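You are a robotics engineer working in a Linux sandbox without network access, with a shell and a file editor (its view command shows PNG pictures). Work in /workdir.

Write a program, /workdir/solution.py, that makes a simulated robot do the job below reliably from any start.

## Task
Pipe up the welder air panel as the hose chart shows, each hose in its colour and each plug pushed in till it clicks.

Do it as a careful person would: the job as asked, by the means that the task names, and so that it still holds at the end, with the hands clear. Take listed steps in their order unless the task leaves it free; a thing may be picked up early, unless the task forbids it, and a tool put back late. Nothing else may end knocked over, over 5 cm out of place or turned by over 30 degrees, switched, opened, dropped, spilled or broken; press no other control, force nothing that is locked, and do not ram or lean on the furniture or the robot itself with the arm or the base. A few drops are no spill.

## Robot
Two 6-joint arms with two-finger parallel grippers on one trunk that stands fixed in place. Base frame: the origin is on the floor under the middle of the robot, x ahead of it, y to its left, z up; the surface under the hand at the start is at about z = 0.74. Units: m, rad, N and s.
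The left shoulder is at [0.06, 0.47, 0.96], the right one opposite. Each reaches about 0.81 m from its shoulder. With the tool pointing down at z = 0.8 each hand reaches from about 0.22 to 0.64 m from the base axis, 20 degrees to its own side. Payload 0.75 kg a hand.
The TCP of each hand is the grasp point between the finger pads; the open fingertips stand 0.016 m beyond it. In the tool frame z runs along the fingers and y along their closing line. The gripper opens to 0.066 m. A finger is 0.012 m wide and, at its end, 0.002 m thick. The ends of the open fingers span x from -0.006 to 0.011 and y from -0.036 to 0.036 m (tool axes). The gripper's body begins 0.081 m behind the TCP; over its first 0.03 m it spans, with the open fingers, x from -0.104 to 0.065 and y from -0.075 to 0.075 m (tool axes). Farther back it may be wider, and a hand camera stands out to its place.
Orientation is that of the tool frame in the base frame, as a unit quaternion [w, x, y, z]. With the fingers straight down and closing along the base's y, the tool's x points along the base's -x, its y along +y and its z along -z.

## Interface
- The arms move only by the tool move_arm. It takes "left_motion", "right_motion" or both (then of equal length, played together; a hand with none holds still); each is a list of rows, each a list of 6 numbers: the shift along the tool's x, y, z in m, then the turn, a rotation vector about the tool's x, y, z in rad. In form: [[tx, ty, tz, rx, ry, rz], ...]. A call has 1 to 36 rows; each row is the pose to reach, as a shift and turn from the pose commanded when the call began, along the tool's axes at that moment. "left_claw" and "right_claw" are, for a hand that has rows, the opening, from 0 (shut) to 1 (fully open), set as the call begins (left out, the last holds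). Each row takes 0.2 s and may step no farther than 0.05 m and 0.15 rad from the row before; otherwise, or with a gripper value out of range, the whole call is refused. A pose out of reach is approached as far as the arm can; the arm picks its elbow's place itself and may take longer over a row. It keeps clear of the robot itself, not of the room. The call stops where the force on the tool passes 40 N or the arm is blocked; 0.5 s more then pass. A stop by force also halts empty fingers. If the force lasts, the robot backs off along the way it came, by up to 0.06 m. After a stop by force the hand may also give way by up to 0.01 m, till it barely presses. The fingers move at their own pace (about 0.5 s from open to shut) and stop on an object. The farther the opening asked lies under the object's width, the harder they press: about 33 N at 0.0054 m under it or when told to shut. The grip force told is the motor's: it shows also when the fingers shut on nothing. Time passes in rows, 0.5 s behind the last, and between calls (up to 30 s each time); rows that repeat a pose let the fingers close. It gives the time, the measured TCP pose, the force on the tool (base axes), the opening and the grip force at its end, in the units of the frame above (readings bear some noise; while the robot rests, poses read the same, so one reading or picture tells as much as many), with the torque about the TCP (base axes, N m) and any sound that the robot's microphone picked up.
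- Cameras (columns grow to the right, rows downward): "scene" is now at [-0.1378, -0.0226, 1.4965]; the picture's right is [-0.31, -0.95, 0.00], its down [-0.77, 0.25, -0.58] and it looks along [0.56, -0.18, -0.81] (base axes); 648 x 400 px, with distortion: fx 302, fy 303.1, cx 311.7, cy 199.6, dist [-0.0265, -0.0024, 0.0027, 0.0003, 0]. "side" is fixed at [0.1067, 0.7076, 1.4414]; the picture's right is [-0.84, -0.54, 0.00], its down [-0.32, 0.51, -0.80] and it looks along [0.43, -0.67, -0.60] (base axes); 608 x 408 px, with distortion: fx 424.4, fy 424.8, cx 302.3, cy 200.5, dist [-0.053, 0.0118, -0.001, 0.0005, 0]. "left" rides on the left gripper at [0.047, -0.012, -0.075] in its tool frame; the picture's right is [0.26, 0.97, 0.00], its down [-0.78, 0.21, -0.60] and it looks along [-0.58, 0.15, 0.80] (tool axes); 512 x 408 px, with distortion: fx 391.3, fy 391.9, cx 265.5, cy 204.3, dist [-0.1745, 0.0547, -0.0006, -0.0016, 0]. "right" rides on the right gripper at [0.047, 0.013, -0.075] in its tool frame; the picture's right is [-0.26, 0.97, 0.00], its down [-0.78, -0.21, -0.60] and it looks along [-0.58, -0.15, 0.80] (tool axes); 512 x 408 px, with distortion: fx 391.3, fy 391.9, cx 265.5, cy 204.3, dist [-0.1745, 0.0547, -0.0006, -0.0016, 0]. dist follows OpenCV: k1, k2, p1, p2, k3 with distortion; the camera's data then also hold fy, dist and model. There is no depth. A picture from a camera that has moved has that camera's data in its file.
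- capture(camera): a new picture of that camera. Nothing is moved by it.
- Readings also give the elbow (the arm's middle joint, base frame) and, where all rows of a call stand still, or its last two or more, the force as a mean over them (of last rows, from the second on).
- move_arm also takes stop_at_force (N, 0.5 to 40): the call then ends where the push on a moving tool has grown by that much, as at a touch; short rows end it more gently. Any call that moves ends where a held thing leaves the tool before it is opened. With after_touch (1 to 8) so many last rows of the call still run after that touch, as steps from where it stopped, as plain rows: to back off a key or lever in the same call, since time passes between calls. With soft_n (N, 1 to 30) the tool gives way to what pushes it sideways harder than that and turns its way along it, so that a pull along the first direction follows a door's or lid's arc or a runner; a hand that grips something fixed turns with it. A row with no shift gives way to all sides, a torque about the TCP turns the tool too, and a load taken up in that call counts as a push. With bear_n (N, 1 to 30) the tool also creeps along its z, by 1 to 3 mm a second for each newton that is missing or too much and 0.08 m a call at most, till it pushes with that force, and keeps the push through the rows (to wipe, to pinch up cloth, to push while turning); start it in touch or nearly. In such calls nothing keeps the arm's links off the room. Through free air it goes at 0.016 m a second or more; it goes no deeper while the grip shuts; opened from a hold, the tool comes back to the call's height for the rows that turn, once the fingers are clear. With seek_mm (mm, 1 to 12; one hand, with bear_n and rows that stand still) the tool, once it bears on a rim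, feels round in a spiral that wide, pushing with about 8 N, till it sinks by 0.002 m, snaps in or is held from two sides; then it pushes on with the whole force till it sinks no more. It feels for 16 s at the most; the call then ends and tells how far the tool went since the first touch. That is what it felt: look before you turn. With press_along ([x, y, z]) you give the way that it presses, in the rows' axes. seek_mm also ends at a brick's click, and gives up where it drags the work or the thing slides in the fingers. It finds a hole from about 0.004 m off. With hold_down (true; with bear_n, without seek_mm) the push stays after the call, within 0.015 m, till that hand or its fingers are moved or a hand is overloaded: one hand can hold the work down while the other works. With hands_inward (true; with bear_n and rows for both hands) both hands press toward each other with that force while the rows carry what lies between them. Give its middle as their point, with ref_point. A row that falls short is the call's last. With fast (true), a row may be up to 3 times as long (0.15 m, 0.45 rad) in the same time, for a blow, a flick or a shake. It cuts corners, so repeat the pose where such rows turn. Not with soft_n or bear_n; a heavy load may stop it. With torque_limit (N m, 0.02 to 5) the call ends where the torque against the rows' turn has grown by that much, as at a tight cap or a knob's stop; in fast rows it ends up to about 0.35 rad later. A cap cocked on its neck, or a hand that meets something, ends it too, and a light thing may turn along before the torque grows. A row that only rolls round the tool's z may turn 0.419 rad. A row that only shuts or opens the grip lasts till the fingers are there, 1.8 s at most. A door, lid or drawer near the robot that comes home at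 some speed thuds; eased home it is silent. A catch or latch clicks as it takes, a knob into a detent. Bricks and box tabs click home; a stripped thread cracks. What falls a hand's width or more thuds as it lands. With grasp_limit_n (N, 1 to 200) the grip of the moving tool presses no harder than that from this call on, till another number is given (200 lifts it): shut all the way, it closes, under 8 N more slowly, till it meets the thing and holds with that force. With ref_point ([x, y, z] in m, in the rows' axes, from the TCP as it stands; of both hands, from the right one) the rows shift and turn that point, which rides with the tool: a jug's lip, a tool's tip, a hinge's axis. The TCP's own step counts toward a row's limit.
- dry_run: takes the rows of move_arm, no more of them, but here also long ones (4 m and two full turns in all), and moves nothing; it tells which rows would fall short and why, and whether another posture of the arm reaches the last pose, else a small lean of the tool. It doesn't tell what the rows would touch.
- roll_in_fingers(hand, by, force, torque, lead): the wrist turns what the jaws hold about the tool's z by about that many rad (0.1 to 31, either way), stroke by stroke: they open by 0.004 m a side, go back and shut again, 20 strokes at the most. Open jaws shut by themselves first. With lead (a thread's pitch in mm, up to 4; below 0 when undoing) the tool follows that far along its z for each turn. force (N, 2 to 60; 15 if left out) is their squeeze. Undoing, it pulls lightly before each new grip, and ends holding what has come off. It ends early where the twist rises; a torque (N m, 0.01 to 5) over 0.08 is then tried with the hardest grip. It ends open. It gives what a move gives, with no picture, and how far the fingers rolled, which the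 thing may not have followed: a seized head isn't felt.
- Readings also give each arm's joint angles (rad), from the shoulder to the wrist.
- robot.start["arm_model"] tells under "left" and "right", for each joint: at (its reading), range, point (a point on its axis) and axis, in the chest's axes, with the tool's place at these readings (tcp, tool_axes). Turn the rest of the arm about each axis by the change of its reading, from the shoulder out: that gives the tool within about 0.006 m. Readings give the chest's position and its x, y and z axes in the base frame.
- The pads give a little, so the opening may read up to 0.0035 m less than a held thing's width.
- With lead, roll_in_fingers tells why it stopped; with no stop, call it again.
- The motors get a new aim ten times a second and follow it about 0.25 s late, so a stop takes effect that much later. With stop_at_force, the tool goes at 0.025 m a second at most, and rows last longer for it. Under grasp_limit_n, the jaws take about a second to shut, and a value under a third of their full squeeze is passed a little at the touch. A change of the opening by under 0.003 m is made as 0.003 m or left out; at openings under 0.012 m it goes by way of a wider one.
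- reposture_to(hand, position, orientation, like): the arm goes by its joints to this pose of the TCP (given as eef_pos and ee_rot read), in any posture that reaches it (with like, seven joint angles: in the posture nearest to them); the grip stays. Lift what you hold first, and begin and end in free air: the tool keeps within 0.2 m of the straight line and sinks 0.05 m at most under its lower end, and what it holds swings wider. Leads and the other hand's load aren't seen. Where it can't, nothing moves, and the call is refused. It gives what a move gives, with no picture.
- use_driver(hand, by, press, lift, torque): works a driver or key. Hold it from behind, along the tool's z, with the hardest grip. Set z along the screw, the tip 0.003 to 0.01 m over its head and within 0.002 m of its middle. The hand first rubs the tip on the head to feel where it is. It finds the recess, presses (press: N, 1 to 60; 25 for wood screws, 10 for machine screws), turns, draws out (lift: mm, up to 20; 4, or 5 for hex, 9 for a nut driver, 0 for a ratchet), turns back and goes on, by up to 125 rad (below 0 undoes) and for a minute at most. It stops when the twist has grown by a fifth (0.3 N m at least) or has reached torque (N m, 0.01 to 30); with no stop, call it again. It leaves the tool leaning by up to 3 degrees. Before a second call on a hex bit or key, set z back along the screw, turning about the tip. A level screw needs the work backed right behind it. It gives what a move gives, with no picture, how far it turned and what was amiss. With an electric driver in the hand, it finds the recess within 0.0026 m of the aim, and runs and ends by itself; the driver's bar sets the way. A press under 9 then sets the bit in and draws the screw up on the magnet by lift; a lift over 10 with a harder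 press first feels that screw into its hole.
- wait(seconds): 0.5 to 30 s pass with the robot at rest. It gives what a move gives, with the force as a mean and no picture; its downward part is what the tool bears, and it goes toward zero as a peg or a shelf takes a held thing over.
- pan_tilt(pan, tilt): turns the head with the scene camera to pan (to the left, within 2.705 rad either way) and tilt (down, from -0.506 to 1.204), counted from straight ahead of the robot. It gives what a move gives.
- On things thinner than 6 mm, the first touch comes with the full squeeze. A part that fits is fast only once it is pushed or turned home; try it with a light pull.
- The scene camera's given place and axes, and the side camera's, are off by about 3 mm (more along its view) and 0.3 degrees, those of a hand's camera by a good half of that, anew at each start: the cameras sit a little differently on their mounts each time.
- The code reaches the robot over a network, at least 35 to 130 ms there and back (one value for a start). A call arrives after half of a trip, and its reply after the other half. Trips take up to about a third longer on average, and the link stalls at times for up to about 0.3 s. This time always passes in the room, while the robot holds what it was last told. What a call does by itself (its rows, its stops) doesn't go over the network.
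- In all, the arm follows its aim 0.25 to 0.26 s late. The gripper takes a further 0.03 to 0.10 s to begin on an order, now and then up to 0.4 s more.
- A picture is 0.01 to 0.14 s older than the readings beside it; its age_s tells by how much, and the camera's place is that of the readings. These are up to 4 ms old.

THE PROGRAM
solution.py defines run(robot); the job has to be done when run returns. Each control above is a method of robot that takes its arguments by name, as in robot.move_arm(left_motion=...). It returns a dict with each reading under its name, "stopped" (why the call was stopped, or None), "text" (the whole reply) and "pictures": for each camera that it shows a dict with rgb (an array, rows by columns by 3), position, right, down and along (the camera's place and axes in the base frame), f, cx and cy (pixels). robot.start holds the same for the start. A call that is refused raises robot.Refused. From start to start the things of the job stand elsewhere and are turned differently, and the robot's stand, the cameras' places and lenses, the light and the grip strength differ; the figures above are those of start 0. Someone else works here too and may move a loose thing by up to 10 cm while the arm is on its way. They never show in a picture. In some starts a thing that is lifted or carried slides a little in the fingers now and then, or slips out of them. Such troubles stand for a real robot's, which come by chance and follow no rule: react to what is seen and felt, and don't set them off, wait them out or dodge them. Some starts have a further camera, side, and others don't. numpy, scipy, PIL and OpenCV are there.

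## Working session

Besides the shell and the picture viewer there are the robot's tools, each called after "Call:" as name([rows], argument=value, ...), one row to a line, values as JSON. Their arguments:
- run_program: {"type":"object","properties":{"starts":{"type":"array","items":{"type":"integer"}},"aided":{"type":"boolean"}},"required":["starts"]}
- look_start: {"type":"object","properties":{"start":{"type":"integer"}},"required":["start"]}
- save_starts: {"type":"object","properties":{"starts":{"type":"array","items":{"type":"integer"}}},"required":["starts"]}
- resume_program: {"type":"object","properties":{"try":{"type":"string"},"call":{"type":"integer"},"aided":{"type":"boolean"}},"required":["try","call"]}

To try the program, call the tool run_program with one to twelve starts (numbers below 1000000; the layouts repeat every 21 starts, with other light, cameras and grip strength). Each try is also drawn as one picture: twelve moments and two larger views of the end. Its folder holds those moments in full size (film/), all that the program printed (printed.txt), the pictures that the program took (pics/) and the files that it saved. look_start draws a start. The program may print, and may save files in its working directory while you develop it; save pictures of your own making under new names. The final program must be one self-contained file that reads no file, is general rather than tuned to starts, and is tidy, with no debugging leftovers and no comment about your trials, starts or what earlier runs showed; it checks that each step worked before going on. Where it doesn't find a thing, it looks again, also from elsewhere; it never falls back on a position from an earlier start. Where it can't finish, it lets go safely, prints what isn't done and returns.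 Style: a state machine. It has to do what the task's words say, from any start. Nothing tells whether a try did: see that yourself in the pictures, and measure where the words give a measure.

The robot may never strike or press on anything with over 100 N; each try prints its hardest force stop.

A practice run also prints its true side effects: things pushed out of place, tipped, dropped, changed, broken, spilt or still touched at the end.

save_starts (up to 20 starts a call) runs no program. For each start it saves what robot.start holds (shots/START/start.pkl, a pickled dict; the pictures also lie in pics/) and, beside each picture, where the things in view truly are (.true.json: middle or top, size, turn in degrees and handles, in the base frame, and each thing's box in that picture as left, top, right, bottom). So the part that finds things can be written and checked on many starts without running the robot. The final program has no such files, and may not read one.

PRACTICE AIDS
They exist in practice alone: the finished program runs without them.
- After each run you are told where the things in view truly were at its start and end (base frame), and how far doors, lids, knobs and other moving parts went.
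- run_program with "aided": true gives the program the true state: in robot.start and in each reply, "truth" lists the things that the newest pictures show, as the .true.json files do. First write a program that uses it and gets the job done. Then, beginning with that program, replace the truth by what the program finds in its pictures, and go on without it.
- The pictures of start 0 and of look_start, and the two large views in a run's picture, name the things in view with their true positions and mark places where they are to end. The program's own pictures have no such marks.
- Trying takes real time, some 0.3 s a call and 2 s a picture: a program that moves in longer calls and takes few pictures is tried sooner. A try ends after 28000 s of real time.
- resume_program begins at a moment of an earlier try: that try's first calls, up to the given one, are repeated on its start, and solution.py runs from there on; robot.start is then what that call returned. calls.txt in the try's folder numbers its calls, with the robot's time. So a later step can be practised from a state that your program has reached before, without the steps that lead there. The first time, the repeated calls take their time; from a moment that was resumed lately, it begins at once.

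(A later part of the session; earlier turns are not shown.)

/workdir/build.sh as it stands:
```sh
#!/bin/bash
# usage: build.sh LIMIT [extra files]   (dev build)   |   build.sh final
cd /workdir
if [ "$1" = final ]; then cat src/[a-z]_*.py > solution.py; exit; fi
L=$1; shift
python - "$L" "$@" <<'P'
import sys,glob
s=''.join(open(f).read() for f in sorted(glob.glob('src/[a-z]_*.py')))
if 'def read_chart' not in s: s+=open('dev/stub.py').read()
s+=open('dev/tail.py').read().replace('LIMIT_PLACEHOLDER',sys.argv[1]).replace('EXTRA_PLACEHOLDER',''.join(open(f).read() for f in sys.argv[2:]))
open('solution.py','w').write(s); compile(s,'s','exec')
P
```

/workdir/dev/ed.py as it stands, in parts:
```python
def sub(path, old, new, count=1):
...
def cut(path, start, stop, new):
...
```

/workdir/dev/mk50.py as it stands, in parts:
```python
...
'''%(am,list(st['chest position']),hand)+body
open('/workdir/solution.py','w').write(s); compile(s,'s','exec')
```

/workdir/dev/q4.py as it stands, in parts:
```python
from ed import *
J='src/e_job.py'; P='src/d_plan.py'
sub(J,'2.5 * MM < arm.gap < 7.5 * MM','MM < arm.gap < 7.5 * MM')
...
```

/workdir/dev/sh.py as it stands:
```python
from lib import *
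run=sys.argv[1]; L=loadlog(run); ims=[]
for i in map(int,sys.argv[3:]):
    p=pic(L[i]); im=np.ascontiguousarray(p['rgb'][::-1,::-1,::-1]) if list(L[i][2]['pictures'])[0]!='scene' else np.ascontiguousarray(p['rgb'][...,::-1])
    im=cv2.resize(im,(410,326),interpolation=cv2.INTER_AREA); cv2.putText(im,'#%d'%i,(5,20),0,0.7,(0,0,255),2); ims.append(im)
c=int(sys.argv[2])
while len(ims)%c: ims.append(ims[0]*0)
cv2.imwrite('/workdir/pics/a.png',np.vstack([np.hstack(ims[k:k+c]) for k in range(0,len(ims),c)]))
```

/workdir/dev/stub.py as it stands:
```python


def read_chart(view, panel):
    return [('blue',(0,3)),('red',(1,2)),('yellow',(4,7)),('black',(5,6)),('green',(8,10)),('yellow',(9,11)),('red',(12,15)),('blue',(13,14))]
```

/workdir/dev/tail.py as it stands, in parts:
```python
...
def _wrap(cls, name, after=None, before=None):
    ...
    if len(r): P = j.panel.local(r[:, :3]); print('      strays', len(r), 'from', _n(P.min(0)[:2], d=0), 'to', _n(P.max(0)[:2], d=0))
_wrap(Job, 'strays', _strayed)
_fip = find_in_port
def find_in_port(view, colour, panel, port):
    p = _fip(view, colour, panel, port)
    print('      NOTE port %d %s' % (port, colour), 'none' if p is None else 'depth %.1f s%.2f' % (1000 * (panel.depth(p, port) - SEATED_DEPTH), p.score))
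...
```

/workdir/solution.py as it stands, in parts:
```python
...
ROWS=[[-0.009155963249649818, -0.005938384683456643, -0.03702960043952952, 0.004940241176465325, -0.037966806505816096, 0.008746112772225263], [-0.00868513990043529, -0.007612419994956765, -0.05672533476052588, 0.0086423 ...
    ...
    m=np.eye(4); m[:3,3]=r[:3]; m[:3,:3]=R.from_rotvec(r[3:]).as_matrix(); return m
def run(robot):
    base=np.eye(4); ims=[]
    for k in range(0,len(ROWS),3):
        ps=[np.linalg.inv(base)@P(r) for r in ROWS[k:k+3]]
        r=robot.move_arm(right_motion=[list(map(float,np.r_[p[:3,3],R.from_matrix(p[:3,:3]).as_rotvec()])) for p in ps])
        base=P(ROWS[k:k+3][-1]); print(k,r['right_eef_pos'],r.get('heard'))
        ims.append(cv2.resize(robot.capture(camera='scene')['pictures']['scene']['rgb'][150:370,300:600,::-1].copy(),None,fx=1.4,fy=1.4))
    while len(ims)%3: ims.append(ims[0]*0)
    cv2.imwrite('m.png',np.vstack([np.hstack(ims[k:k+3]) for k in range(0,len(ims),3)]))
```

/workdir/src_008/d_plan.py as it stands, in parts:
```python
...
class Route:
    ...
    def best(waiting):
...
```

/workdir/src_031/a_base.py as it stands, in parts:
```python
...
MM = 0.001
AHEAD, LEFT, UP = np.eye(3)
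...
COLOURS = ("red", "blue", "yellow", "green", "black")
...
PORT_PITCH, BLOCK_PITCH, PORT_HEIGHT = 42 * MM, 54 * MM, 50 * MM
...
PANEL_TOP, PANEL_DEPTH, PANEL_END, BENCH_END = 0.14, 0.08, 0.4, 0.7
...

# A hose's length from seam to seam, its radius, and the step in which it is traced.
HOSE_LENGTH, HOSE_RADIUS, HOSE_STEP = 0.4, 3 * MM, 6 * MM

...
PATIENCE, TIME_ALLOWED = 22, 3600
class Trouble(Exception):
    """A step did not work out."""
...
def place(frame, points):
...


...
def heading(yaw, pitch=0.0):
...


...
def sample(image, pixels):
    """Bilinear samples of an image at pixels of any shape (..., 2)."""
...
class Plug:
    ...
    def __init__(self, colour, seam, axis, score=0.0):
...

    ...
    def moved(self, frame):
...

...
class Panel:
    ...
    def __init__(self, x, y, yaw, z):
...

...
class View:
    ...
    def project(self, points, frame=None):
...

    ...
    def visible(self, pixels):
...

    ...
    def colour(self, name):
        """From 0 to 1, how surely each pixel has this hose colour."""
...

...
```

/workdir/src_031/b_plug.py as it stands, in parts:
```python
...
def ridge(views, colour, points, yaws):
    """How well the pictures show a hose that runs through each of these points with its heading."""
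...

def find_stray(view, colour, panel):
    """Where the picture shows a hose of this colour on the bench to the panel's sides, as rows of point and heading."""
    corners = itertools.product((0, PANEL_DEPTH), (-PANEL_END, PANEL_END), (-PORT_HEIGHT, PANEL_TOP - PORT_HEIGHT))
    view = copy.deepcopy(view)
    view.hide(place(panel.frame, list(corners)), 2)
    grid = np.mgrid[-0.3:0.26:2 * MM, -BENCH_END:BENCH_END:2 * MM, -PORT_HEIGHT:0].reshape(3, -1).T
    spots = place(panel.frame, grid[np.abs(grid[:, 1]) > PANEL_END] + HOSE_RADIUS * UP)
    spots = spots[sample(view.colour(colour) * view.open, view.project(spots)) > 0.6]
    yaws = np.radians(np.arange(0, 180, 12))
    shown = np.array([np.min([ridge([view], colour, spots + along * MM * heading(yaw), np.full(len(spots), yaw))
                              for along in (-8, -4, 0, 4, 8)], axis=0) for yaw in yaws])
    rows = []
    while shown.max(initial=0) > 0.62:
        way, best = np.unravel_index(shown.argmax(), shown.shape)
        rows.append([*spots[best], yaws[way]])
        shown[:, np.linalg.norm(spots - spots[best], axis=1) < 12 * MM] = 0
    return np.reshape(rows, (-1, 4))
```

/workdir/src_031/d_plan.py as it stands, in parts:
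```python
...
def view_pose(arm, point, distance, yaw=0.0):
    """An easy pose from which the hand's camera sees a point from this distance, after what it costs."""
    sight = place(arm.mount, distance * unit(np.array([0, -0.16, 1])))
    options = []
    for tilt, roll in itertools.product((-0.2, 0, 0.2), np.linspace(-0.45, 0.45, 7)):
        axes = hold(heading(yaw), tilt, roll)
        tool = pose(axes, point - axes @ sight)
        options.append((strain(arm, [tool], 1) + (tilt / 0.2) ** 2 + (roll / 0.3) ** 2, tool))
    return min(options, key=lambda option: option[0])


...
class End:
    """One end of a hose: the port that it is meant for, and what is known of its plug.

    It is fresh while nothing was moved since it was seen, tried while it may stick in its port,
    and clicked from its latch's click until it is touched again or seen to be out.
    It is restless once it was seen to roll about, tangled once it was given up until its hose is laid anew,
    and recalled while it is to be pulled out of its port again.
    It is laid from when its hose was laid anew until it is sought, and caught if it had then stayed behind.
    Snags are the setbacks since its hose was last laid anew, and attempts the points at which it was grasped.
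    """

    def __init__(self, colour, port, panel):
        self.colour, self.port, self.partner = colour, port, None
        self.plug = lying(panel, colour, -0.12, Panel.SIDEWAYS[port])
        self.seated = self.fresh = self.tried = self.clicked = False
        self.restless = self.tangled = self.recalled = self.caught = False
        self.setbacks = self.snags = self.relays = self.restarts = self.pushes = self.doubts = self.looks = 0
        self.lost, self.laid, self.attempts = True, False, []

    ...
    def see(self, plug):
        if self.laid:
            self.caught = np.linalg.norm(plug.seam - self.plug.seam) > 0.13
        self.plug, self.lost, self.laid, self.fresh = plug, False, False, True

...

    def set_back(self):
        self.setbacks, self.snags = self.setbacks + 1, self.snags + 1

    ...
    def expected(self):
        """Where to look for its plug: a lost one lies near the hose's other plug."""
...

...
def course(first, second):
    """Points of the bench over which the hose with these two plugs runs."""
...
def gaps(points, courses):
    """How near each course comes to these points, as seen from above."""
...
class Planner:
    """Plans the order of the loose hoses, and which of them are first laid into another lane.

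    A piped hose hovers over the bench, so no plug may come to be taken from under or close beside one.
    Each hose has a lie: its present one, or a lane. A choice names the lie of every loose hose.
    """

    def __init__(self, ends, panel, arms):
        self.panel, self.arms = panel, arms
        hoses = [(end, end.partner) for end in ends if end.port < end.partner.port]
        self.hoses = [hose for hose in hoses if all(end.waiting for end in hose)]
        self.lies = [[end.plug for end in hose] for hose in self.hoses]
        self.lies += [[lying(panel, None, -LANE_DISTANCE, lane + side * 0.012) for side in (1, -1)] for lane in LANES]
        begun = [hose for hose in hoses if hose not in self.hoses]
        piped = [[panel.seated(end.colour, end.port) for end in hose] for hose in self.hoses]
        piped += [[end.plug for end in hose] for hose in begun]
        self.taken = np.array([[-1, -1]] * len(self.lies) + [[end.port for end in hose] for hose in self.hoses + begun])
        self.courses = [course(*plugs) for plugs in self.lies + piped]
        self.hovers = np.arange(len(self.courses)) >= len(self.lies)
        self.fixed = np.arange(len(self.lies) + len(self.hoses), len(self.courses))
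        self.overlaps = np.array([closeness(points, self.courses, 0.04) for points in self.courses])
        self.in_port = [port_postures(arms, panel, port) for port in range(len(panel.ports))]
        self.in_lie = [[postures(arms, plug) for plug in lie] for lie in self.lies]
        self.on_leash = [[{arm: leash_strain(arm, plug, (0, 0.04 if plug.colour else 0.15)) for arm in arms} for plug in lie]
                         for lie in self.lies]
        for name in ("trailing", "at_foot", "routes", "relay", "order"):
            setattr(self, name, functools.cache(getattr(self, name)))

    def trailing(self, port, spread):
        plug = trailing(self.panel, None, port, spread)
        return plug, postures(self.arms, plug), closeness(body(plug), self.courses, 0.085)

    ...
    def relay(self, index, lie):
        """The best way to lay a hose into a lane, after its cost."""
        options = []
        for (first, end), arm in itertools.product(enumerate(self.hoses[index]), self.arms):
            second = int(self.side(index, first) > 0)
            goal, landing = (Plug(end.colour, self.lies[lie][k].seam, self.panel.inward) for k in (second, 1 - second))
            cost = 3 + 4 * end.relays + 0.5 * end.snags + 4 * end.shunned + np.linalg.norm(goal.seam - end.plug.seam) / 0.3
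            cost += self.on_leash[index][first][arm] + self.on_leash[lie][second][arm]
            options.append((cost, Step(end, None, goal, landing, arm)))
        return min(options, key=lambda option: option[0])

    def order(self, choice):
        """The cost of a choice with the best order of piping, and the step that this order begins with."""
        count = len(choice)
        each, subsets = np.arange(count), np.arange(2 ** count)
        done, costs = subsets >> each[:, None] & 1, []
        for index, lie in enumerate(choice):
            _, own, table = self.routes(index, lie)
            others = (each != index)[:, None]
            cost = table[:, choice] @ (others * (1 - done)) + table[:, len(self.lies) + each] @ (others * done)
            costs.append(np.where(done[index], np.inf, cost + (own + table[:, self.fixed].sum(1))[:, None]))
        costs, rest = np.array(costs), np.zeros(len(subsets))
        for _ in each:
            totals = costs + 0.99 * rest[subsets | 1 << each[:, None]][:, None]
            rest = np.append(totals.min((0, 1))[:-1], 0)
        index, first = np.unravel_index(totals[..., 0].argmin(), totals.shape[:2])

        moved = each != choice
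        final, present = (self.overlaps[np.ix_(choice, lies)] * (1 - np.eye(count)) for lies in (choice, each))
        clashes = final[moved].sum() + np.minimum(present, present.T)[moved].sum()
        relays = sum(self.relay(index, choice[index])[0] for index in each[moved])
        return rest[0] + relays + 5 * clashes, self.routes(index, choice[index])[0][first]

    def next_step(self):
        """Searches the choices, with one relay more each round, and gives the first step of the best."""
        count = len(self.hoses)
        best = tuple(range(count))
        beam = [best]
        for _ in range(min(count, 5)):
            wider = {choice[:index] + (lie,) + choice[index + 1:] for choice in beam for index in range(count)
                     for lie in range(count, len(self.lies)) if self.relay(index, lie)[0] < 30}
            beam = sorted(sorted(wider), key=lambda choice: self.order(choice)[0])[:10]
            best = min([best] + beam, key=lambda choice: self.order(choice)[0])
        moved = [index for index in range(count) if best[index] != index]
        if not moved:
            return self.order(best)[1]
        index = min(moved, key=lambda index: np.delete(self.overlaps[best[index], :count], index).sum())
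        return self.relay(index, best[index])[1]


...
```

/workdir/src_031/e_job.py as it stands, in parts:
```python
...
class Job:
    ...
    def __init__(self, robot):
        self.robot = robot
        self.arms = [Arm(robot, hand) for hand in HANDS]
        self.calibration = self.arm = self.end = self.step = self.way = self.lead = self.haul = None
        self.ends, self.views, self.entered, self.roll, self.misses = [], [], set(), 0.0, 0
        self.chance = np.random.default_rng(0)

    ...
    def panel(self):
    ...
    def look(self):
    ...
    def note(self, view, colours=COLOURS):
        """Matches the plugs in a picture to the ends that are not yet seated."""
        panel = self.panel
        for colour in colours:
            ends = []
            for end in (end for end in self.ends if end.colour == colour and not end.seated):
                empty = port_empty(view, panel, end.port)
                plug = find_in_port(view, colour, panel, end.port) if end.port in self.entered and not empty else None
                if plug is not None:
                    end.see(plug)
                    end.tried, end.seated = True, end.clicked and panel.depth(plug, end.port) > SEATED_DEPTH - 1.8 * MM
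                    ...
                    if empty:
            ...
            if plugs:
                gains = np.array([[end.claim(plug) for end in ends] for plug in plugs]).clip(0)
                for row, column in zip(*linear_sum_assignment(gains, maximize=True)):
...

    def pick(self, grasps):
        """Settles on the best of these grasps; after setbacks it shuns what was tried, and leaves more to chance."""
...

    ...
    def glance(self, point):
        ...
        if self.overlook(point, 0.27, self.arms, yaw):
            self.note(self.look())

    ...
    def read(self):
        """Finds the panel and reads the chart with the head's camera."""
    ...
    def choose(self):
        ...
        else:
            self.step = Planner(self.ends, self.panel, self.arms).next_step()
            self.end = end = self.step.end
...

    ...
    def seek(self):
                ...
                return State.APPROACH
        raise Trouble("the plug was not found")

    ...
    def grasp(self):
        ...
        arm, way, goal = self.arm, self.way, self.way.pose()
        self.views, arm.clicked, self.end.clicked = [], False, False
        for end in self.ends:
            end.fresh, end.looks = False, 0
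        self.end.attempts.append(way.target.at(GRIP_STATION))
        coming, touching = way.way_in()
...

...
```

Call:
resume_program(try="031_start136", call=48)

```text
start 136: the program ran to its end; ended at 96 s after 14 calls; force stops 0; side effects: air hose red is still touched; picture: runs/032_start136/film.png
truly, at the start (base frame, m): blue air hose middle [0.312, 0.276, 0.749]; blue hose plug middle [0.419, 0.293, 0.749], turned 106.0 degrees; blue hose plug middle [0.414, 0.238, 0.748], turned 64.0 degrees; red air hose middle [0.268, 0.319, 0.744]; red hose plug middle [0.369, 0.367, 0.748], turned -77.0 degrees; red hose plug middle [0.382, 0.321, 0.748], turned -77.0 degrees; yellow air hose middle [0.34, 0.202, 0.744]; yellow hose plug middle [0.448, 0.169, 0.748], turned -120.0 degrees; yellow hose plug middle [0.424, 0.127, 0.748], turned -118.0 degrees; black air hose middle [0.392, -0.045, 0.744]; black hose plug middle [0.503, -0.025, 0.748], turned -92.0 degrees; black hose plug middle [0.501, -0.073, 0.748], turned -92.0 degrees; green air hose middle [0.349, 0.031, 0.744]; green hose plug middle [0.453, 0.077, 0.748], turned -78.0 degrees; green hose plug middle [0.463, 0.03, 0.748], turned -78.0 degrees; yellow air hose middle [0.319, -0.185, 0.752]
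truly, at the end (base frame, m): blue air hose middle [0.436, 0.448, 0.746]; blue hose plug middle [0.547, 0.44, 0.748], turned 96.0 degrees; blue hose plug middle [0.547, 0.458, 0.748], turned 85.0 degrees; red air hose middle [0.268, 0.319, 0.744]; red hose plug middle [0.37, 0.368, 0.748], turned -78.0 degrees; red hose plug middle [0.381, 0.325, 0.748], turned -75.0 degrees; yellow air hose middle [0.34, 0.202, 0.744]; yellow hose plug middle [0.448, 0.169, 0.748], turned -120.0 degrees; yellow hose plug middle [0.424, 0.127, 0.748], turned -118.0 degrees; black air hose middle [0.392, -0.045, 0.744]; black hose plug middle [0.503, -0.025, 0.748], turned -92.0 degrees; black hose plug middle [0.501, -0.073, 0.748], turned -92.0 degrees; green air hose middle [0.349, 0.031, 0.744]; green hose plug middle [0.453, 0.077, 0.748], turned -78.0 degrees; green hose plug middle [0.463, 0.03, 0.748], turned -78.0 degrees; yellow air hose middle [0.329, -0.195, 0.748]
0 [0.3372, -0.231, 0.8183] None
3 [0.3465, -0.2321, 0.8859] None
6 [0.3542, -0.2342, 0.9555] None
9 [0.3603, -0.2361, 1.024] None
12 [0.3655, -0.3094, 1.026] None
15 [0.3716, -0.3857, 1.0263] None
18 [0.3746, -0.434, 1.0272] None
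```

View /workdir/runs/032_start136/m.png

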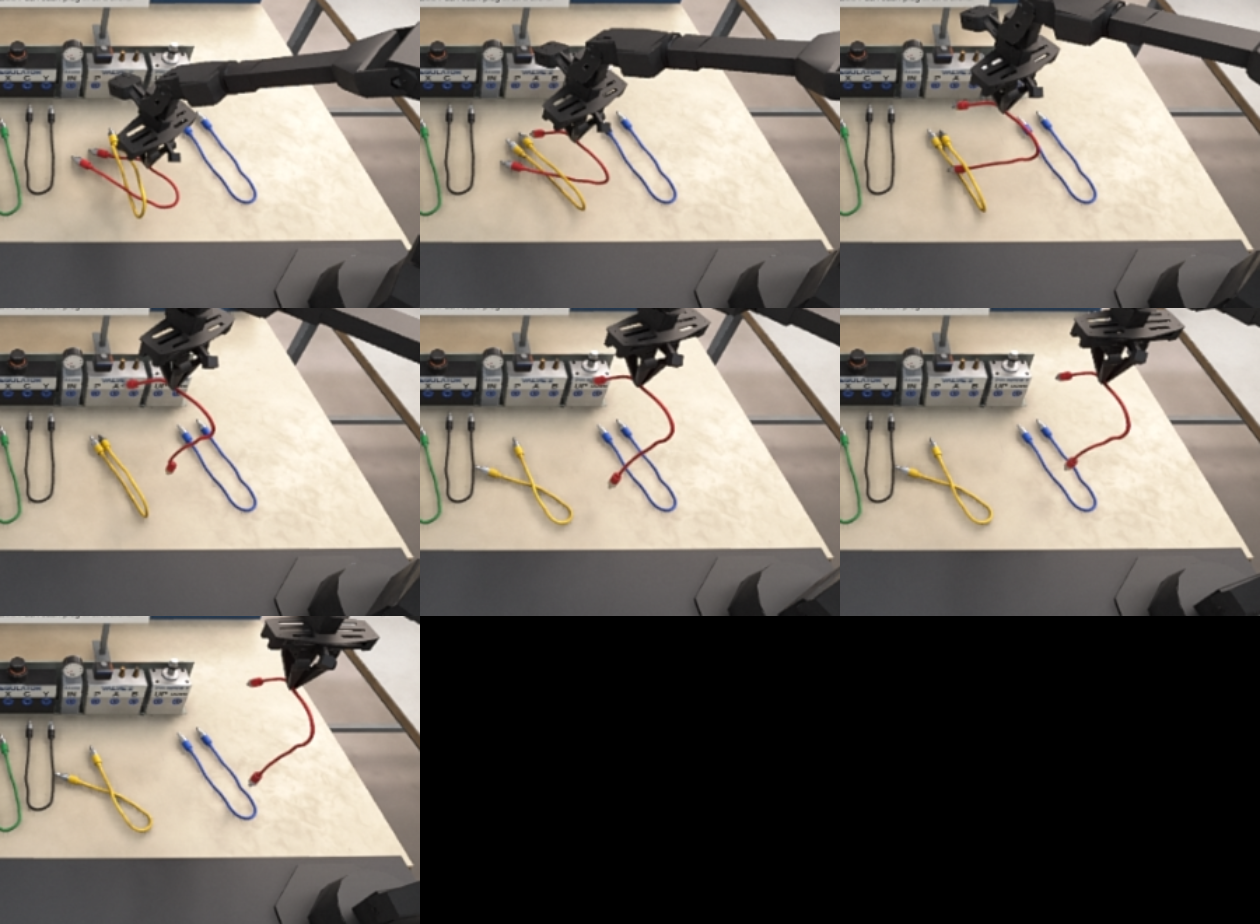

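```bash
cd /workdir; ./build.sh final
```

```text
(no output)
```

```bash
cd /workdir; python - <<'E'
s=open('runs/032_start136/solution.py').read()
s=s[:s.index('def run')]+'''def run(robot):
    ims=[]
    def shot(): ims.append(cv2.resize(robot.capture(camera='scene')['pictures']['scene']['rgb'][120:370,300:600,::-1].copy(),None,fx=1.4,fy=1.4))
    r=robot.move_arm(right_motion=ROWS[:11]); print(r.get('heard')); shot(); shot()
    r=robot.wait(seconds=1); print(r.get('heard')); shot()
    cv2.imwrite('m.png',np.hstack(ims))
'''
open('solution.py','w').write(s)
E
```

```text
(no output)
```

Call:
resume_program(try="031_start136", call=48)

```text
start 136: the program ran to its end; ended at 92 s after 5 calls; force stops 0; side effects: air hose red is still touched; picture: runs/033_start136/film.png
truly, at the start (base frame, m): blue air hose middle [0.312, 0.276, 0.749]; blue hose plug middle [0.419, 0.293, 0.749], turned 106.0 degrees; blue hose plug middle [0.414, 0.238, 0.748], turned 64.0 degrees; red air hose middle [0.268, 0.319, 0.744]; red hose plug middle [0.369, 0.367, 0.748], turned -77.0 degrees; red hose plug middle [0.382, 0.321, 0.748], turned -77.0 degrees; yellow air hose middle [0.34, 0.202, 0.744]; yellow hose plug middle [0.448, 0.169, 0.748], turned -120.0 degrees; yellow hose plug middle [0.424, 0.127, 0.748], turned -118.0 degrees; black air hose middle [0.392, -0.045, 0.744]; black hose plug middle [0.503, -0.025, 0.748], turned -92.0 degrees; black hose plug middle [0.501, -0.073, 0.748], turned -92.0 degrees; green air hose middle [0.349, 0.031, 0.744]; green hose plug middle [0.453, 0.077, 0.748], turned -78.0 degrees; green hose plug middle [0.463, 0.03, 0.748], turned -78.0 degrees; yellow air hose middle [0.319, -0.185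, 0.752]
truly, at the end (base frame, m): blue air hose middle [0.436, 0.448, 0.746]; blue hose plug middle [0.547, 0.44, 0.748], turned 96.0 degrees; blue hose plug middle [0.547, 0.458, 0.748], turned 85.0 degrees; red air hose middle [0.268, 0.319, 0.744]; red hose plug middle [0.37, 0.368, 0.748], turned -78.0 degrees; red hose plug middle [0.381, 0.325, 0.748], turned -75.0 degrees; yellow air hose middle [0.34, 0.202, 0.744]; yellow hose plug middle [0.448, 0.169, 0.748], turned -120.0 degrees; yellow hose plug middle [0.424, 0.127, 0.748], turned -118.0 degrees; black air hose middle [0.392, -0.045, 0.744]; black hose plug middle [0.503, -0.025, 0.748], turned -92.0 degrees; black hose plug middle [0.501, -0.073, 0.748], turned -92.0 degrees; green air hose middle [0.349, 0.031, 0.744]; green hose plug middle [0.453, 0.077, 0.748], turned -78.0 degrees; green hose plug middle [0.463, 0.03, 0.748], turned -78.0 degrees; yellow air hose middle [0.303, -0.246, 0.746]
None
None
```

View /workdir/runs/033_start136/m.png

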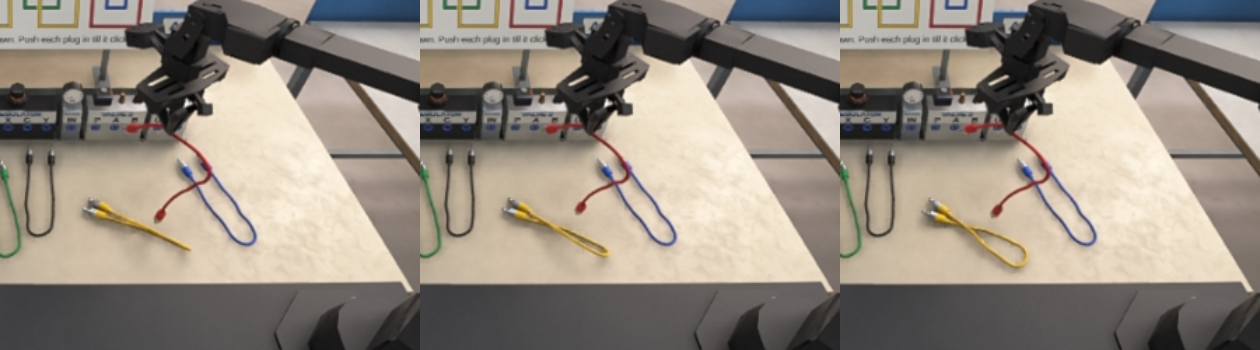

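```bash
cd /workdir; sed -i 's/ROWS\[:11\]/ROWS[:20]/' solution.py
```

```text
(no output)
```

Call:
resume_program(try="031_start136", call=48)

```text
start 136: the program ran to its end; ended at 94 s after 5 calls; force stops 0; side effects: air hose red is still touched; picture: runs/034_start136/film.png
truly, at the start (base frame, m): blue air hose middle [0.312, 0.276, 0.749]; blue hose plug middle [0.419, 0.293, 0.749], turned 106.0 degrees; blue hose plug middle [0.414, 0.238, 0.748], turned 64.0 degrees; red air hose middle [0.268, 0.319, 0.744]; red hose plug middle [0.369, 0.367, 0.748], turned -77.0 degrees; red hose plug middle [0.382, 0.321, 0.748], turned -77.0 degrees; yellow air hose middle [0.34, 0.202, 0.744]; yellow hose plug middle [0.448, 0.169, 0.748], turned -120.0 degrees; yellow hose plug middle [0.424, 0.127, 0.748], turned -118.0 degrees; black air hose middle [0.392, -0.045, 0.744]; black hose plug middle [0.503, -0.025, 0.748], turned -92.0 degrees; black hose plug middle [0.501, -0.073, 0.748], turned -92.0 degrees; green air hose middle [0.349, 0.031, 0.744]; green hose plug middle [0.453, 0.077, 0.748], turned -78.0 degrees; green hose plug middle [0.463, 0.03, 0.748], turned -78.0 degrees; yellow air hose middle [0.319, -0.185, 0.752]
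truly, at the end (base frame, m): blue air hose middle [0.436, 0.448, 0.746]; blue hose plug middle [0.547, 0.44, 0.748], turned 96.0 degrees; blue hose plug middle [0.547, 0.458, 0.748], turned 85.0 degrees; red air hose middle [0.268, 0.319, 0.744]; red hose plug middle [0.37, 0.368, 0.748], turned -78.0 degrees; red hose plug middle [0.381, 0.325, 0.748], turned -75.0 degrees; yellow air hose middle [0.34, 0.202, 0.744]; yellow hose plug middle [0.448, 0.169, 0.748], turned -120.0 degrees; yellow hose plug middle [0.424, 0.127, 0.748], turned -118.0 degrees; black air hose middle [0.392, -0.045, 0.744]; black hose plug middle [0.503, -0.025, 0.748], turned -92.0 degrees; black hose plug middle [0.501, -0.073, 0.748], turned -92.0 degrees; green air hose middle [0.349, 0.031, 0.744]; green hose plug middle [0.453, 0.077, 0.748], turned -78.0 degrees; green hose plug middle [0.463, 0.03, 0.748], turned -78.0 degrees; yellow air hose middle [0.296, -0.242, 0.746]
None
None
```

View /workdir/runs/034_start136/m.png

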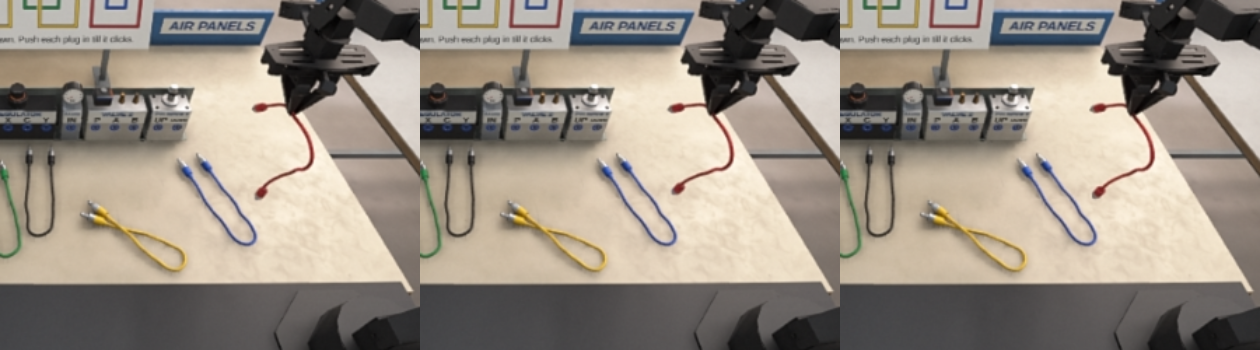

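```bash
cd /workdir/dev; python - <<'E'
from ed import *
sub('src/b_plug.py','''def find_stray(view, colour, panel):''','''def lying_across(view, upper, lower, spots, yaw):
    """How well the picture shows a hose of the lower colour, with this heading, pass under one of the upper at each spot."""
    either = ndimage.maximum_filter(np.maximum(view.colour(upper), view.colour(lower)), 3)
    sides = []
    for side in (1, -1):
        points = spots + side * np.arange(2, 30, 2)[:, None, None] * MM * heading(yaw)
        unbroken = np.minimum.accumulate(sample(either, view.project(points)) > 0.5)
        shown = ridge([view], lower, points.reshape(-1, 3), np.full(unbroken.size, yaw)).reshape(unbroken.shape)
        sides.append(ndimage.minimum_filter1d(shown * unbroken, 4, axis=0, mode="constant").max(0))
    across = spots + np.arange(-4, 5, 2)[:, None, None] * MM * heading(yaw + np.pi / 2)
    return np.min(sides, axis=0) - sample(view.colour(lower), view.project(across)).max(0)


def find_crossings(view, panel):
    """Where the picture shows one hose lying across another, as (upper colour, lower colour, point)."""
    grid = np.mgrid[-0.36:-0.01:2 * MM, -BENCH_END:BENCH_END:2 * MM, -PORT_HEIGHT:0].reshape(3, -1).T
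    bench = place(panel.frame, grid + HOSE_RADIUS * UP)
    bench = bench[view.visible(view.project(bench))]
    pixels = view.project(bench)
    on = {colour: sample(view.colour(colour), pixels) > 0.7 for colour in COLOURS}
    near = {colour: sample(ndimage.maximum_filter(view.colour(colour), 31), pixels) > 0.7 for colour in COLOURS}
    for upper, lower in itertools.permutations(COLOURS, 2):
        spots = bench[on[upper] & near[lower]]
        if len(spots) == 0:
            continue
        shown = np.max([lying_across(view, upper, lower, spots, yaw) for yaw in np.radians(np.arange(0, 180, 10))], axis=0)
        while shown.max() > 0.53:
            point = spots[shown.argmax()]
            shown[np.linalg.norm(spots - point, axis=1) < CROSSING_SIZE] = 0
            yield upper, lower, point


def find_stray(view, colour, panel):''')
sub('src/a_base.py','''# A hose's length from seam to seam, its radius, and the step in which it is traced.
HOSE_LENGTH, HOSE_RADIUS, HOSE_STEP = 0.4, 3 * MM, 6 * MM''','''# A hose's length from seam to seam, its radius, the step in which it is traced, and how far a crossing of two reaches.
HOSE_LENGTH, HOSE_RADIUS, HOSE_STEP, CROSSING_SIZE = 0.4, 3 * MM, 6 * MM, 12 * MM''')
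sub('src/d_plan.py','''    It is fresh while nothing was moved since it was seen, tried while it may stick in its port,
    and clicked from its latch's click until it is touched again or seen to be out.''','''    It is fresh while nothing was moved since it was seen, and stirred from a grasp of its hose until it is seen.
    It is tried while it may stick in its port, and clicked from its latch's click until it is touched or seen to be out.''')
sub('src/d_plan.py','''        self.seated = self.fresh = self.tried = self.clicked = False''','''        self.seated = self.fresh = self.stirred = self.tried = self.clicked = False''')
cut('src/d_plan.py','''        self.plug, self.lost, self.laid, self.fresh = plug''','''    def set_back(self):''','''        self.plug, self.fresh = plug, True
        self.lost = self.laid = self.stirred = False

    def claim(self, plug, view):
        """How good its claim to a plug in a picture is.

        A lost end accepts one far away, but leaves to other ends what is theirs. One that was not stirred
        is likely to be where it was, the more so if the picture does not show that place.
        """
        distance = np.linalg.norm(plug.seam - self.expected.seam)
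        if self.lost:
            return plug.score - 0.47 - distance ** 2 / 0.6
        inertia = 0 if self.stirred else 0.08 if view.visible(view.project(self.plug.seam)) else 0.2
        return plug.score - 0.45 - distance ** 2 / 0.06 - inertia * min(distance / 0.04, 1)

''')
sub('src/d_plan.py','''    A piped hose hovers over the bench, so no plug may come to be taken from under or close beside one.
''','''    A piped hose hovers over the bench, so no plug may come to be taken from under or close beside one.
    A loose hose is not moved while another lies across it, nor laid near the other one of its colour.
''')
sub('src/d_plan.py','''    def __init__(self, ends, panel, arms):''','''    def __init__(self, ends, crossings, panel, arms):''')
sub('src/d_plan.py','''        self.in_port = [port_postures''','''        self.burdens = self.weigh(crossings)
        self.in_port = [port_postures''')
sub('src/d_plan.py','''    def trailing(self, port, spread):''','''    def weigh(self, crossings):
        """For each loose hose, from 0 to 2, how much more each other one lies across it than under it."""
        count = len(self.hoses)
        counts, colours = np.zeros((count, count)), np.array([hose[0].colour for hose in self.hoses])
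        for *pair, point in crossings:
            upper, lower = (np.where(colours == colour, gaps(point[None], self.courses[:count]), np.inf) for colour in pair)
            counts[lower.argmin(), upper.argmin()] += max(upper.min(), lower.min()) < 0.05
        return np.clip(counts - counts.T, 0, 2)

    def trailing(self, port, spread):''')
sub('src/d_plan.py','''        options = []
        for (first, end), arm in itertools.product(enumerate(self.hoses[index]), self.arms):''','''        options, hose = [], self.hoses[index]
        twins = [end.plug for other in self.hoses for end in other if other is not hose and end.colour == hose[0].colour]
        for (first, end), arm in itertools.product(enumerate(hose), self.arms):''')
sub('src/d_plan.py','''            cost += self.on_leash[index][first][arm] + self.on_leash[lie][second][arm]
''','''            cost += self.on_leash[index][first][arm] + self.on_leash[lie][second][arm]
            cost += sum(np.interp(np.linalg.norm(goal.seam - twin.seam), (0.1, 0.2), (5, 0)) for twin in twins)
''')
sub('src/d_plan.py','''        done, costs = subsets >> each[:, None] & 1, []
''','''        done, moved, costs = subsets >> each[:, None] & 1, each != choice, []
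        burdens = self.burdens * ~moved
''')
sub('src/d_plan.py','''            cost = table[:, choice] @ (others * (1 - done)) + table[:, len(self.lies) + each] @ (others * done)
''','''            loose = table[:, choice] + 4 * burdens[index] * ~moved[index]
            cost = loose @ (others * (1 - done)) + table[:, len(self.lies) + each] @ (others * done)
''')
sub('src/d_plan.py','''        moved = each != choice
''','')
sub('src/d_plan.py','''for index in each[moved])
''','''for index in each[moved]) + 8 * burdens[moved].sum()
''')
sub('src/d_plan.py','''        index = min(moved, key=lambda index: np.delete(self.overlaps[best[index], :count], index).sum())
''','''        index = min(moved, key=lambda index: np.delete(self.overlaps[best[index], :count], index).sum()
                    + 2 * self.burdens[index, moved].sum())
''')
sub('src/e_job.py','''        self.ends, self.views, self.entered, self.roll, self.misses = [], [], set(), 0.0, 0
''','''        self.ends, self.views, self.crossings, self.entered = [], [], [], set()
        self.roll, self.misses = 0.0, 0
''')
sub('src/e_job.py','''end.claim(plug) for''','''end.claim(plug, view) for''')
sub('src/e_job.py','''    def pick(self, grasps):''','''    def scan(self):
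        """Looks at the bench, and notes the plugs and which hoses lie across which."""
        view = self.look()
        self.note(view)
        for *pair, point in find_crossings(view, self.panel):
            if all(known != pair or np.linalg.norm(point - spot) > CROSSING_SIZE for *known, spot in self.crossings):
                self.crossings.append((*pair, point))

    def stir(self):
        """Forgets what may change once the present hose is touched."""
        end = self.end
        hose = [course(end.plug, end.partner.plug)]
        self.crossings = [(*pair, point) for *pair, point in self.crossings
                          if end.colour not in pair or gaps(point[None], hose)[0] > 0.06]
        for each in self.ends:
            each.fresh, each.looks = False, 0
        self.views, end.clicked, end.stirred, end.partner.stirred = [], False, True, True

    def pick(self, grasps):''')
s=open('/workdir/src/e_job.py').read(); print(s.count('self.note(self.look())')); open('/workdir/src/e_job.py','w').write(s.replace('self.note(self.look())','self.scan()'))
sub('src/e_job.py','''        self.views, arm.clicked, self.end.clicked = [], False, False
        for end in self.ends:
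            end.fresh, end.looks = False, 0
        self.end.attempts''','''        self.stir()
        arm.clicked = False
        self.end.attempts''')
sub('src/e_job.py','Planner(self.ends, self.panel','Planner(self.ends, self.crossings, self.panel')
sub('src/e_job.py','''        raise Trouble("the plug was not found")''','''        end.setbacks += PATIENCE // 6
        raise Trouble("the plug was not found")''')
sub('dev/tail.py','''_wrap(Job, 'strays', _strayed)''','''_wrap(Job, 'strays', _strayed)
def _weighed(p, r, crossings):
    if r.any(): print('      BURDENS', ['%s%d under %s%d %d' % (p.hoses[a][0].colour, p.hoses[a][0].port, p.hoses[b][0].colour, p.hoses[b][0].port, r[a, b]) for a, b in zip(*np.nonzero(r))])
_wrap(Planner, 'weigh', _weighed)''')
E
cat p1.py | head -40; ./t.sh 031_start138 | cut -c1-130
```

```text
3
from lib import *
# p1.py cols run:look:colour:port ...
ims=[]
for a in sys.argv[2:]:
    run,i,col,port=a.split(':'); i=int(i); port=int(port); run=run if '_' in run else '022_start'+run
    v,panel,d=getview(run,i); home=panel.seated(col,port)
    p=find_in_port(v,col,panel,port)
    t='%s %s'%(a,'none' if p is None else '%.1f s%.2f'%(1000*(panel.depth(p,port)-SEATED_DEPTH),p.score)); print(t)
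    im=overlay(v,p or home,(70,80),2,''); im=np.ascontiguousarray(im[::-1,::-1]); cv2.putText(im,t,(3,14),0,0.42,(0,255,255),1); ims.append(im)
c=int(sys.argv[1])
while len(ims)%c: ims.append(ims[0]*0)
cv2.imwrite('/workdir/pics/a.png',np.vstack([np.hstack(ims[k:k+c]) for k in range(0,len(ims),c)]))

red12 t=48 #22 r 0.00 c0.0 at [-79 -123 8]/-26/1 s1.03 leash 97 >[-140 -488 8] g4.6
blue0 t=95 #45 l 0.00 c0.0 at [-192 261 7]/17/2 s0.99 leash 97 >[-140 488 8] g4.6
yellow4 t=126 #63 l 0.00 c0.0 at [-53 182 7]/-21/-0 s0.97 leash 97 >[-140 248 8] g5.1
black6 t=165 #84 r 0.00 c0.0 at [-140 -66 7]/21/1 s0.97 leash 97 >[-140 152 8] g4.4
blue14 t=198 #103 r 0.00 c0.2 at [-63 -237 7]/17/2 s0.84 leash 115 >[-140 -352 8] g4.6
green10 t=230 #121 r 0.55 c0.3 at [-64 -26 7]/6/1 s1.00 >[-47 -17 8] g14.7 {1.1,0.3>17.0 f32/12!}
green8 t=262 #152 r 0.65 r-0.12 k-0.2 o32 c5.1 at [-25 -3 8]/33/0 s1.01 g14.7 {-0.2,-0.1>15.7 f32/14!}
black6 t=297 #182 r 0.55 o21 c7.1 at [-119 114 8]/13/1 s0.67 >[-28 133 8] g14.5 {-0.3,-0.4>17.0 f32/18!}
black5 t=335 #213 l 0.75 r-0.12 c2.5 at [-35 187 7]/30/1 s0.78 g14.5 {-0.4,-0.3>15.7 f32/15!}
yellow4 t=371 #245 l 0.55 c0.0 at [-136 244 7]/9/1 s1.00 >[-39 261 8]o1 g14.7 {-0.3,0.1>17.5 f32/17!}
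yellow7 t=408 #278 l 0.75 k-0.2 o32 c9.7 at [-71 285 8]/42/1 s0.94 g15.0 {-1.1,0.1>14.8 f24/14!}
red2 t=443 #308 l 0.65 r0.06 c0.5 at [-77 341 6]/1/1 s0.97 >[-48 355 8] g14.7 {0.3,0.4>17.4 f32/12!}
red1 t=475 #337 l 0.65 r-0.12 c1.4 at [-27 330 7]/17/1 s0.99 g15.0 {-0.3,0.2>17.4 f32/13!}
blue0 t=509 #368 l 0.55 r0.06 o21 c5.9 at [-137 495 8]/12/1 s1.02 >[-55 461 8]o1 g14.5 {0.2,0.3>16.5 f32/14!}
blue3 t=541 #397 l 0.55 c0.3 at [-67 467 7]/40/1 s0.99 g14.5 {-0.9,-0.5>17.9 f32/15!}
yellow11 t=580 #429 r 0.55 r-0.06 c1.1 at [-145 -230 8]/-5/0 s0.96 >[-40 -261 8]o1 g15.0 {-0.3,-0.1>17.3 f50/16! STOP}
yellow9 t=618 #464 r 0.55 c0.0 at [-135 -267 7]/-66/-1 s0.94 g14.3 {1.2,-0.7>15.9 f32/15!}
blue13 t=656 #495 r 0.55 c1.9 at [-148 -304 7]/57/1 s0.96 >[-32 -335 8] g15.0 {0.5,0.1>16.4 f32/13!}
 RECALL blue14 t=690 #526
blue13 t=698 #530 r 0.55 r-0.24 c1.6 at [-11 -255 50]/-0/-1 s0.85 RECALLED g14.5 {?,?>-1.4 f30/-3 pop}
 SET_DOWN blue13 t=708 #541 [none]
blue13 t=722 #548 r 0.00 c0.3 at [-165 -237 8]/-29/2 s0.84 leash 79 >[-140 -328 8] g4.6 [none]
 !t=790 #596 seek: the plug was not found [none] x4
blue14 t=973 #703 r 0.00 c0.2 at [-347 -88 8]/132/-0 s0.94 leash 97 >[-140 -352 8] g4.4 [none]
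blue13 t=1004 #722 r b-1 0.75 o21 c6.3 at [-128 -327 8]/9/1 s0.89 >[-32 -335 8] g14.5 {-0.6,0.3>14.1 f24/14!}
blue14 t=1044 #756 r b-1 0.85 r-0.12 o21 c15.9 at [-22 -261 8]/42/0 s0.73 g14.7 {-0.3,0.5>14.6 f58/17 STOP STOP STOP}
blue14 t=1085 #791 r 0.55 r0.48 c3.2 at [-20 -309 49]/0/1 s0.83 g14.5 <#799 stop r3> {?,?>13.9 f64/5 STOP STOP STOP}
blue14 t=1109 #812 r 0.55 r-0.24 c45.6 at [-17 -309 48]/-0/2 s0.81
 !t=1109 #812 grasp: the fingers were held up
blue14 t=1122 #823 r 0.65 r-0.48 c31.2 at [-18 -310 49]/1/1 s0.80 g18.0
 !t=1122 #823 grasp: the fingers closed to 18.0 mm g23.8
blue14 t=1137 #835 r 0.75 r-0.48 c4.2 at [-16 -310 50]/2/-0 s0.71 g19.4
 !t=1137 #835 grasp: the fingers closed to 19.4 mm g22.7 [none]
blue14 t=1151 #847 r 0.55 r-0.24 c3.6 at [-16 -310 50]/2/0 s0.81 g0.0
 !t=1151 #847 grasp: the fingers closed to 0.0 mm
blue14 t=1165 #858 r 0.65 r-0.24 c4.1 at [-16 -310 49]/1/1 s0.80 g20.7
 !t=1165 #858 grasp: the fingers closed to 20.7 mm g24.4
blue14 t=1178 #869 r 0.65 r-0.48 c3.4 at [-17 -309 49]/-1/1 s0.77 g17.8
 !t=1178 #869 grasp: the fingers closed to 17.8 mm
blue14 t=1193 #881 r 0.35 c3.7 at [-16 -309 49]/-1/0 s0.70 g19.1
 !t=1193 #881 grasp: the fingers closed to 19.1 mm
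blue14 t=1211 #893 r 0.65 r-0.48 c3.4 at [-17 -310 49]/1/2 s0.73 g18.0
 !t=1211 #893 grasp: the fingers closed to 18.0 mm
blue14 t=1227 #905 r 0.55 r-0.24 c3.0 at [-17 -309 49]/-1/1 s0.63 g18.0
 !t=1227 #905 grasp: the fingers closed to 18.0 mm
blue14 t=1245 #916 r 0.55 r-0.24 c3.1 at [-17 -309 49]/-0/1 s0.64 g18.3
 !t=1245 #916 grasp: the fingers closed to 18.3 mm
blue14 t=1262 #930 r 0.25 c4.0 at [-17 -309 49]/1/-0 s0.76 g17.4
 !t=1262 #930 grasp: the fingers closed to 17.4 mm g24.6 [none]
blue14 t=1279 #942 r 0.35 c3.6 at [-16 -310 50]/2/1 s0.72 g18.9
 !t=1279 #942 grasp: the fingers closed to 18.9 mm g24.2 [none]
blue14 t=1296 #954 r 0.65 r-0.24 c4.3 at [-17 -310 50]/2/0 s0.74 g18.7
 !t=1296 #954 grasp: the fingers closed to 18.7 mm
blue14 t=1319 #968 r 0.55 r0.48 c3.2 at [-16 -309 49]/0/1 s0.64 g19.1
 !t=1319 #968 grasp: the fingers closed to 19.1 mm
blue14 t=1335 #982 r 0.25 c4.0 at [-17 -310 50]/1/-1 s0.64 g19.4
 !t=1335 #982 grasp: the fingers closed to 19.4 mm g24.6 [none] [none]
blue14 t=1362 #1001 r 0.55 r-0.24 c3.6 at [-19 -309 52]/1/4 s0.60 g14.3 <#1009   heard:!> {?,?>15.9 f32/-7}
red15 t=1383 #1016 r 0.45 c3.1 at [-162 -427 7]/72/2 s0.98 >[-48 -451 8]o1 g15.0 {-0.9,-0.5>16.8 f41/16!}
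red12 t=1424 #1051 r 0.55 r0.06 c4.3 at [-106 -373 8]/-67/0 s0.86 g14.5 {0.8,0.2>15.9 f32/15!}
 INSPECT  t=1451 #1077 [
```

```bash
cd /workdir; awk '/^GRASP blue13 t=722/{f=1} f{print} /^SEEK/{if(f) exit}' runs/031_start138/trace.txt | grep -v "feel\|NOTE" | cut -c1-150 | head -32; cd dev; python sh.py 031_start138 3 526 546 548 562 703 812 823 858 905
```

```text
GRASP blue13 t=722 #548 r b1 tilt 0.00 roll 0.00 skew 0.0 open 27 cost 0.3 at [-165 -237 8]/-29/2 s0.84 leash 79 land [-140 -328 8]/0/0 s0.00 over 0
    move r [326 -280 773] err [1.5 -0.5 0.5] F [2 2 4] gap 26.4 q [0.61 0.35 2.19 0.01 0.60 2.07]
    grip gap 4.6 force 32.7
RELAY blue13 t=727 #554 
    move r [392 -373 1028] err [1.4 -0.0 -1.4] F [8 4 2] gap 4.6 q [0.28 -0.03 1.71 0.01 1.46 0.31]
    move r [323 -453 763] err [2.2 -0.2 1.0] F [4 2 4] gap 4.6 q [0.06 0.26 2.43 0.02 0.45 0.07]
    grip gap 23.5 force 0.1
    move r [324 -453 880] err [-0.4 -0.0 -0.1] F [-0 -0 -7] gap 23.5 q [0.06 -0.10 2.33 0.02 0.91 0.08]
FIND blue13 t=740 #558 
    move r [294 -434 911] err [-0.2 -0.7 0.1] F [8 1 -1] gap 65.6 q [0.15 -0.26 2.37 0.01 1.03 0.17]
  #560 look rings [12, 13, 14, 15] 
       12 red [-211 -498 8]/-2/-1 s0.56  
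       14 blue [-167 -266 8]/64/0 s0.73  
      *13 blue [-131 -277 8]/74/-0 s1.01  
CHOOSE  t=741 #560 
FIND red15 t=741 #560 
    move r [299 -549 911] err [0.2 1.5 -1.2] F [-6 2 0] gap 65.6 q [-0.32 -0.21 2.33 0.01 1.02 -0.28]
  #562 look rings [15] 
       12 red [-170 -478 8]/33/3 s0.73  
      *15 red [-163 -429 8]/72/1 s0.95  
CHOOSE  t=744 #562 
FIND blue13 t=744 #562 
    move r [289 -384 910] err [1.4 -2.0 0.1] F [-6 -4 -2] gap 65.6 q [0.35 -0.23 2.34 0.01 1.03 0.38]
  #564 look rings [12, 13, 14, 15] 
      *13 blue [-146 -217 8]/87/-1 s0.86  
CHOOSE  t=748 #564 
PLAN blue14 t=748 #564 
APPROACH blue14 t=748 #564 
    move r [407 -409 794] err [0.4 0.0 1.1] F [-6 0 4] gap 32.6 q [-0.13 0.36 2.21 0.94 0.70 -2.16]
  #566 look rings [] 
    move r [402 -424 869] err [-0.9 0.3 -1.3] F [-0 0 -7] gap 32.6 q [-0.17 0.14 2.20 0.75 0.87 -1.94]
CHOOSE  t=756 #567 
```

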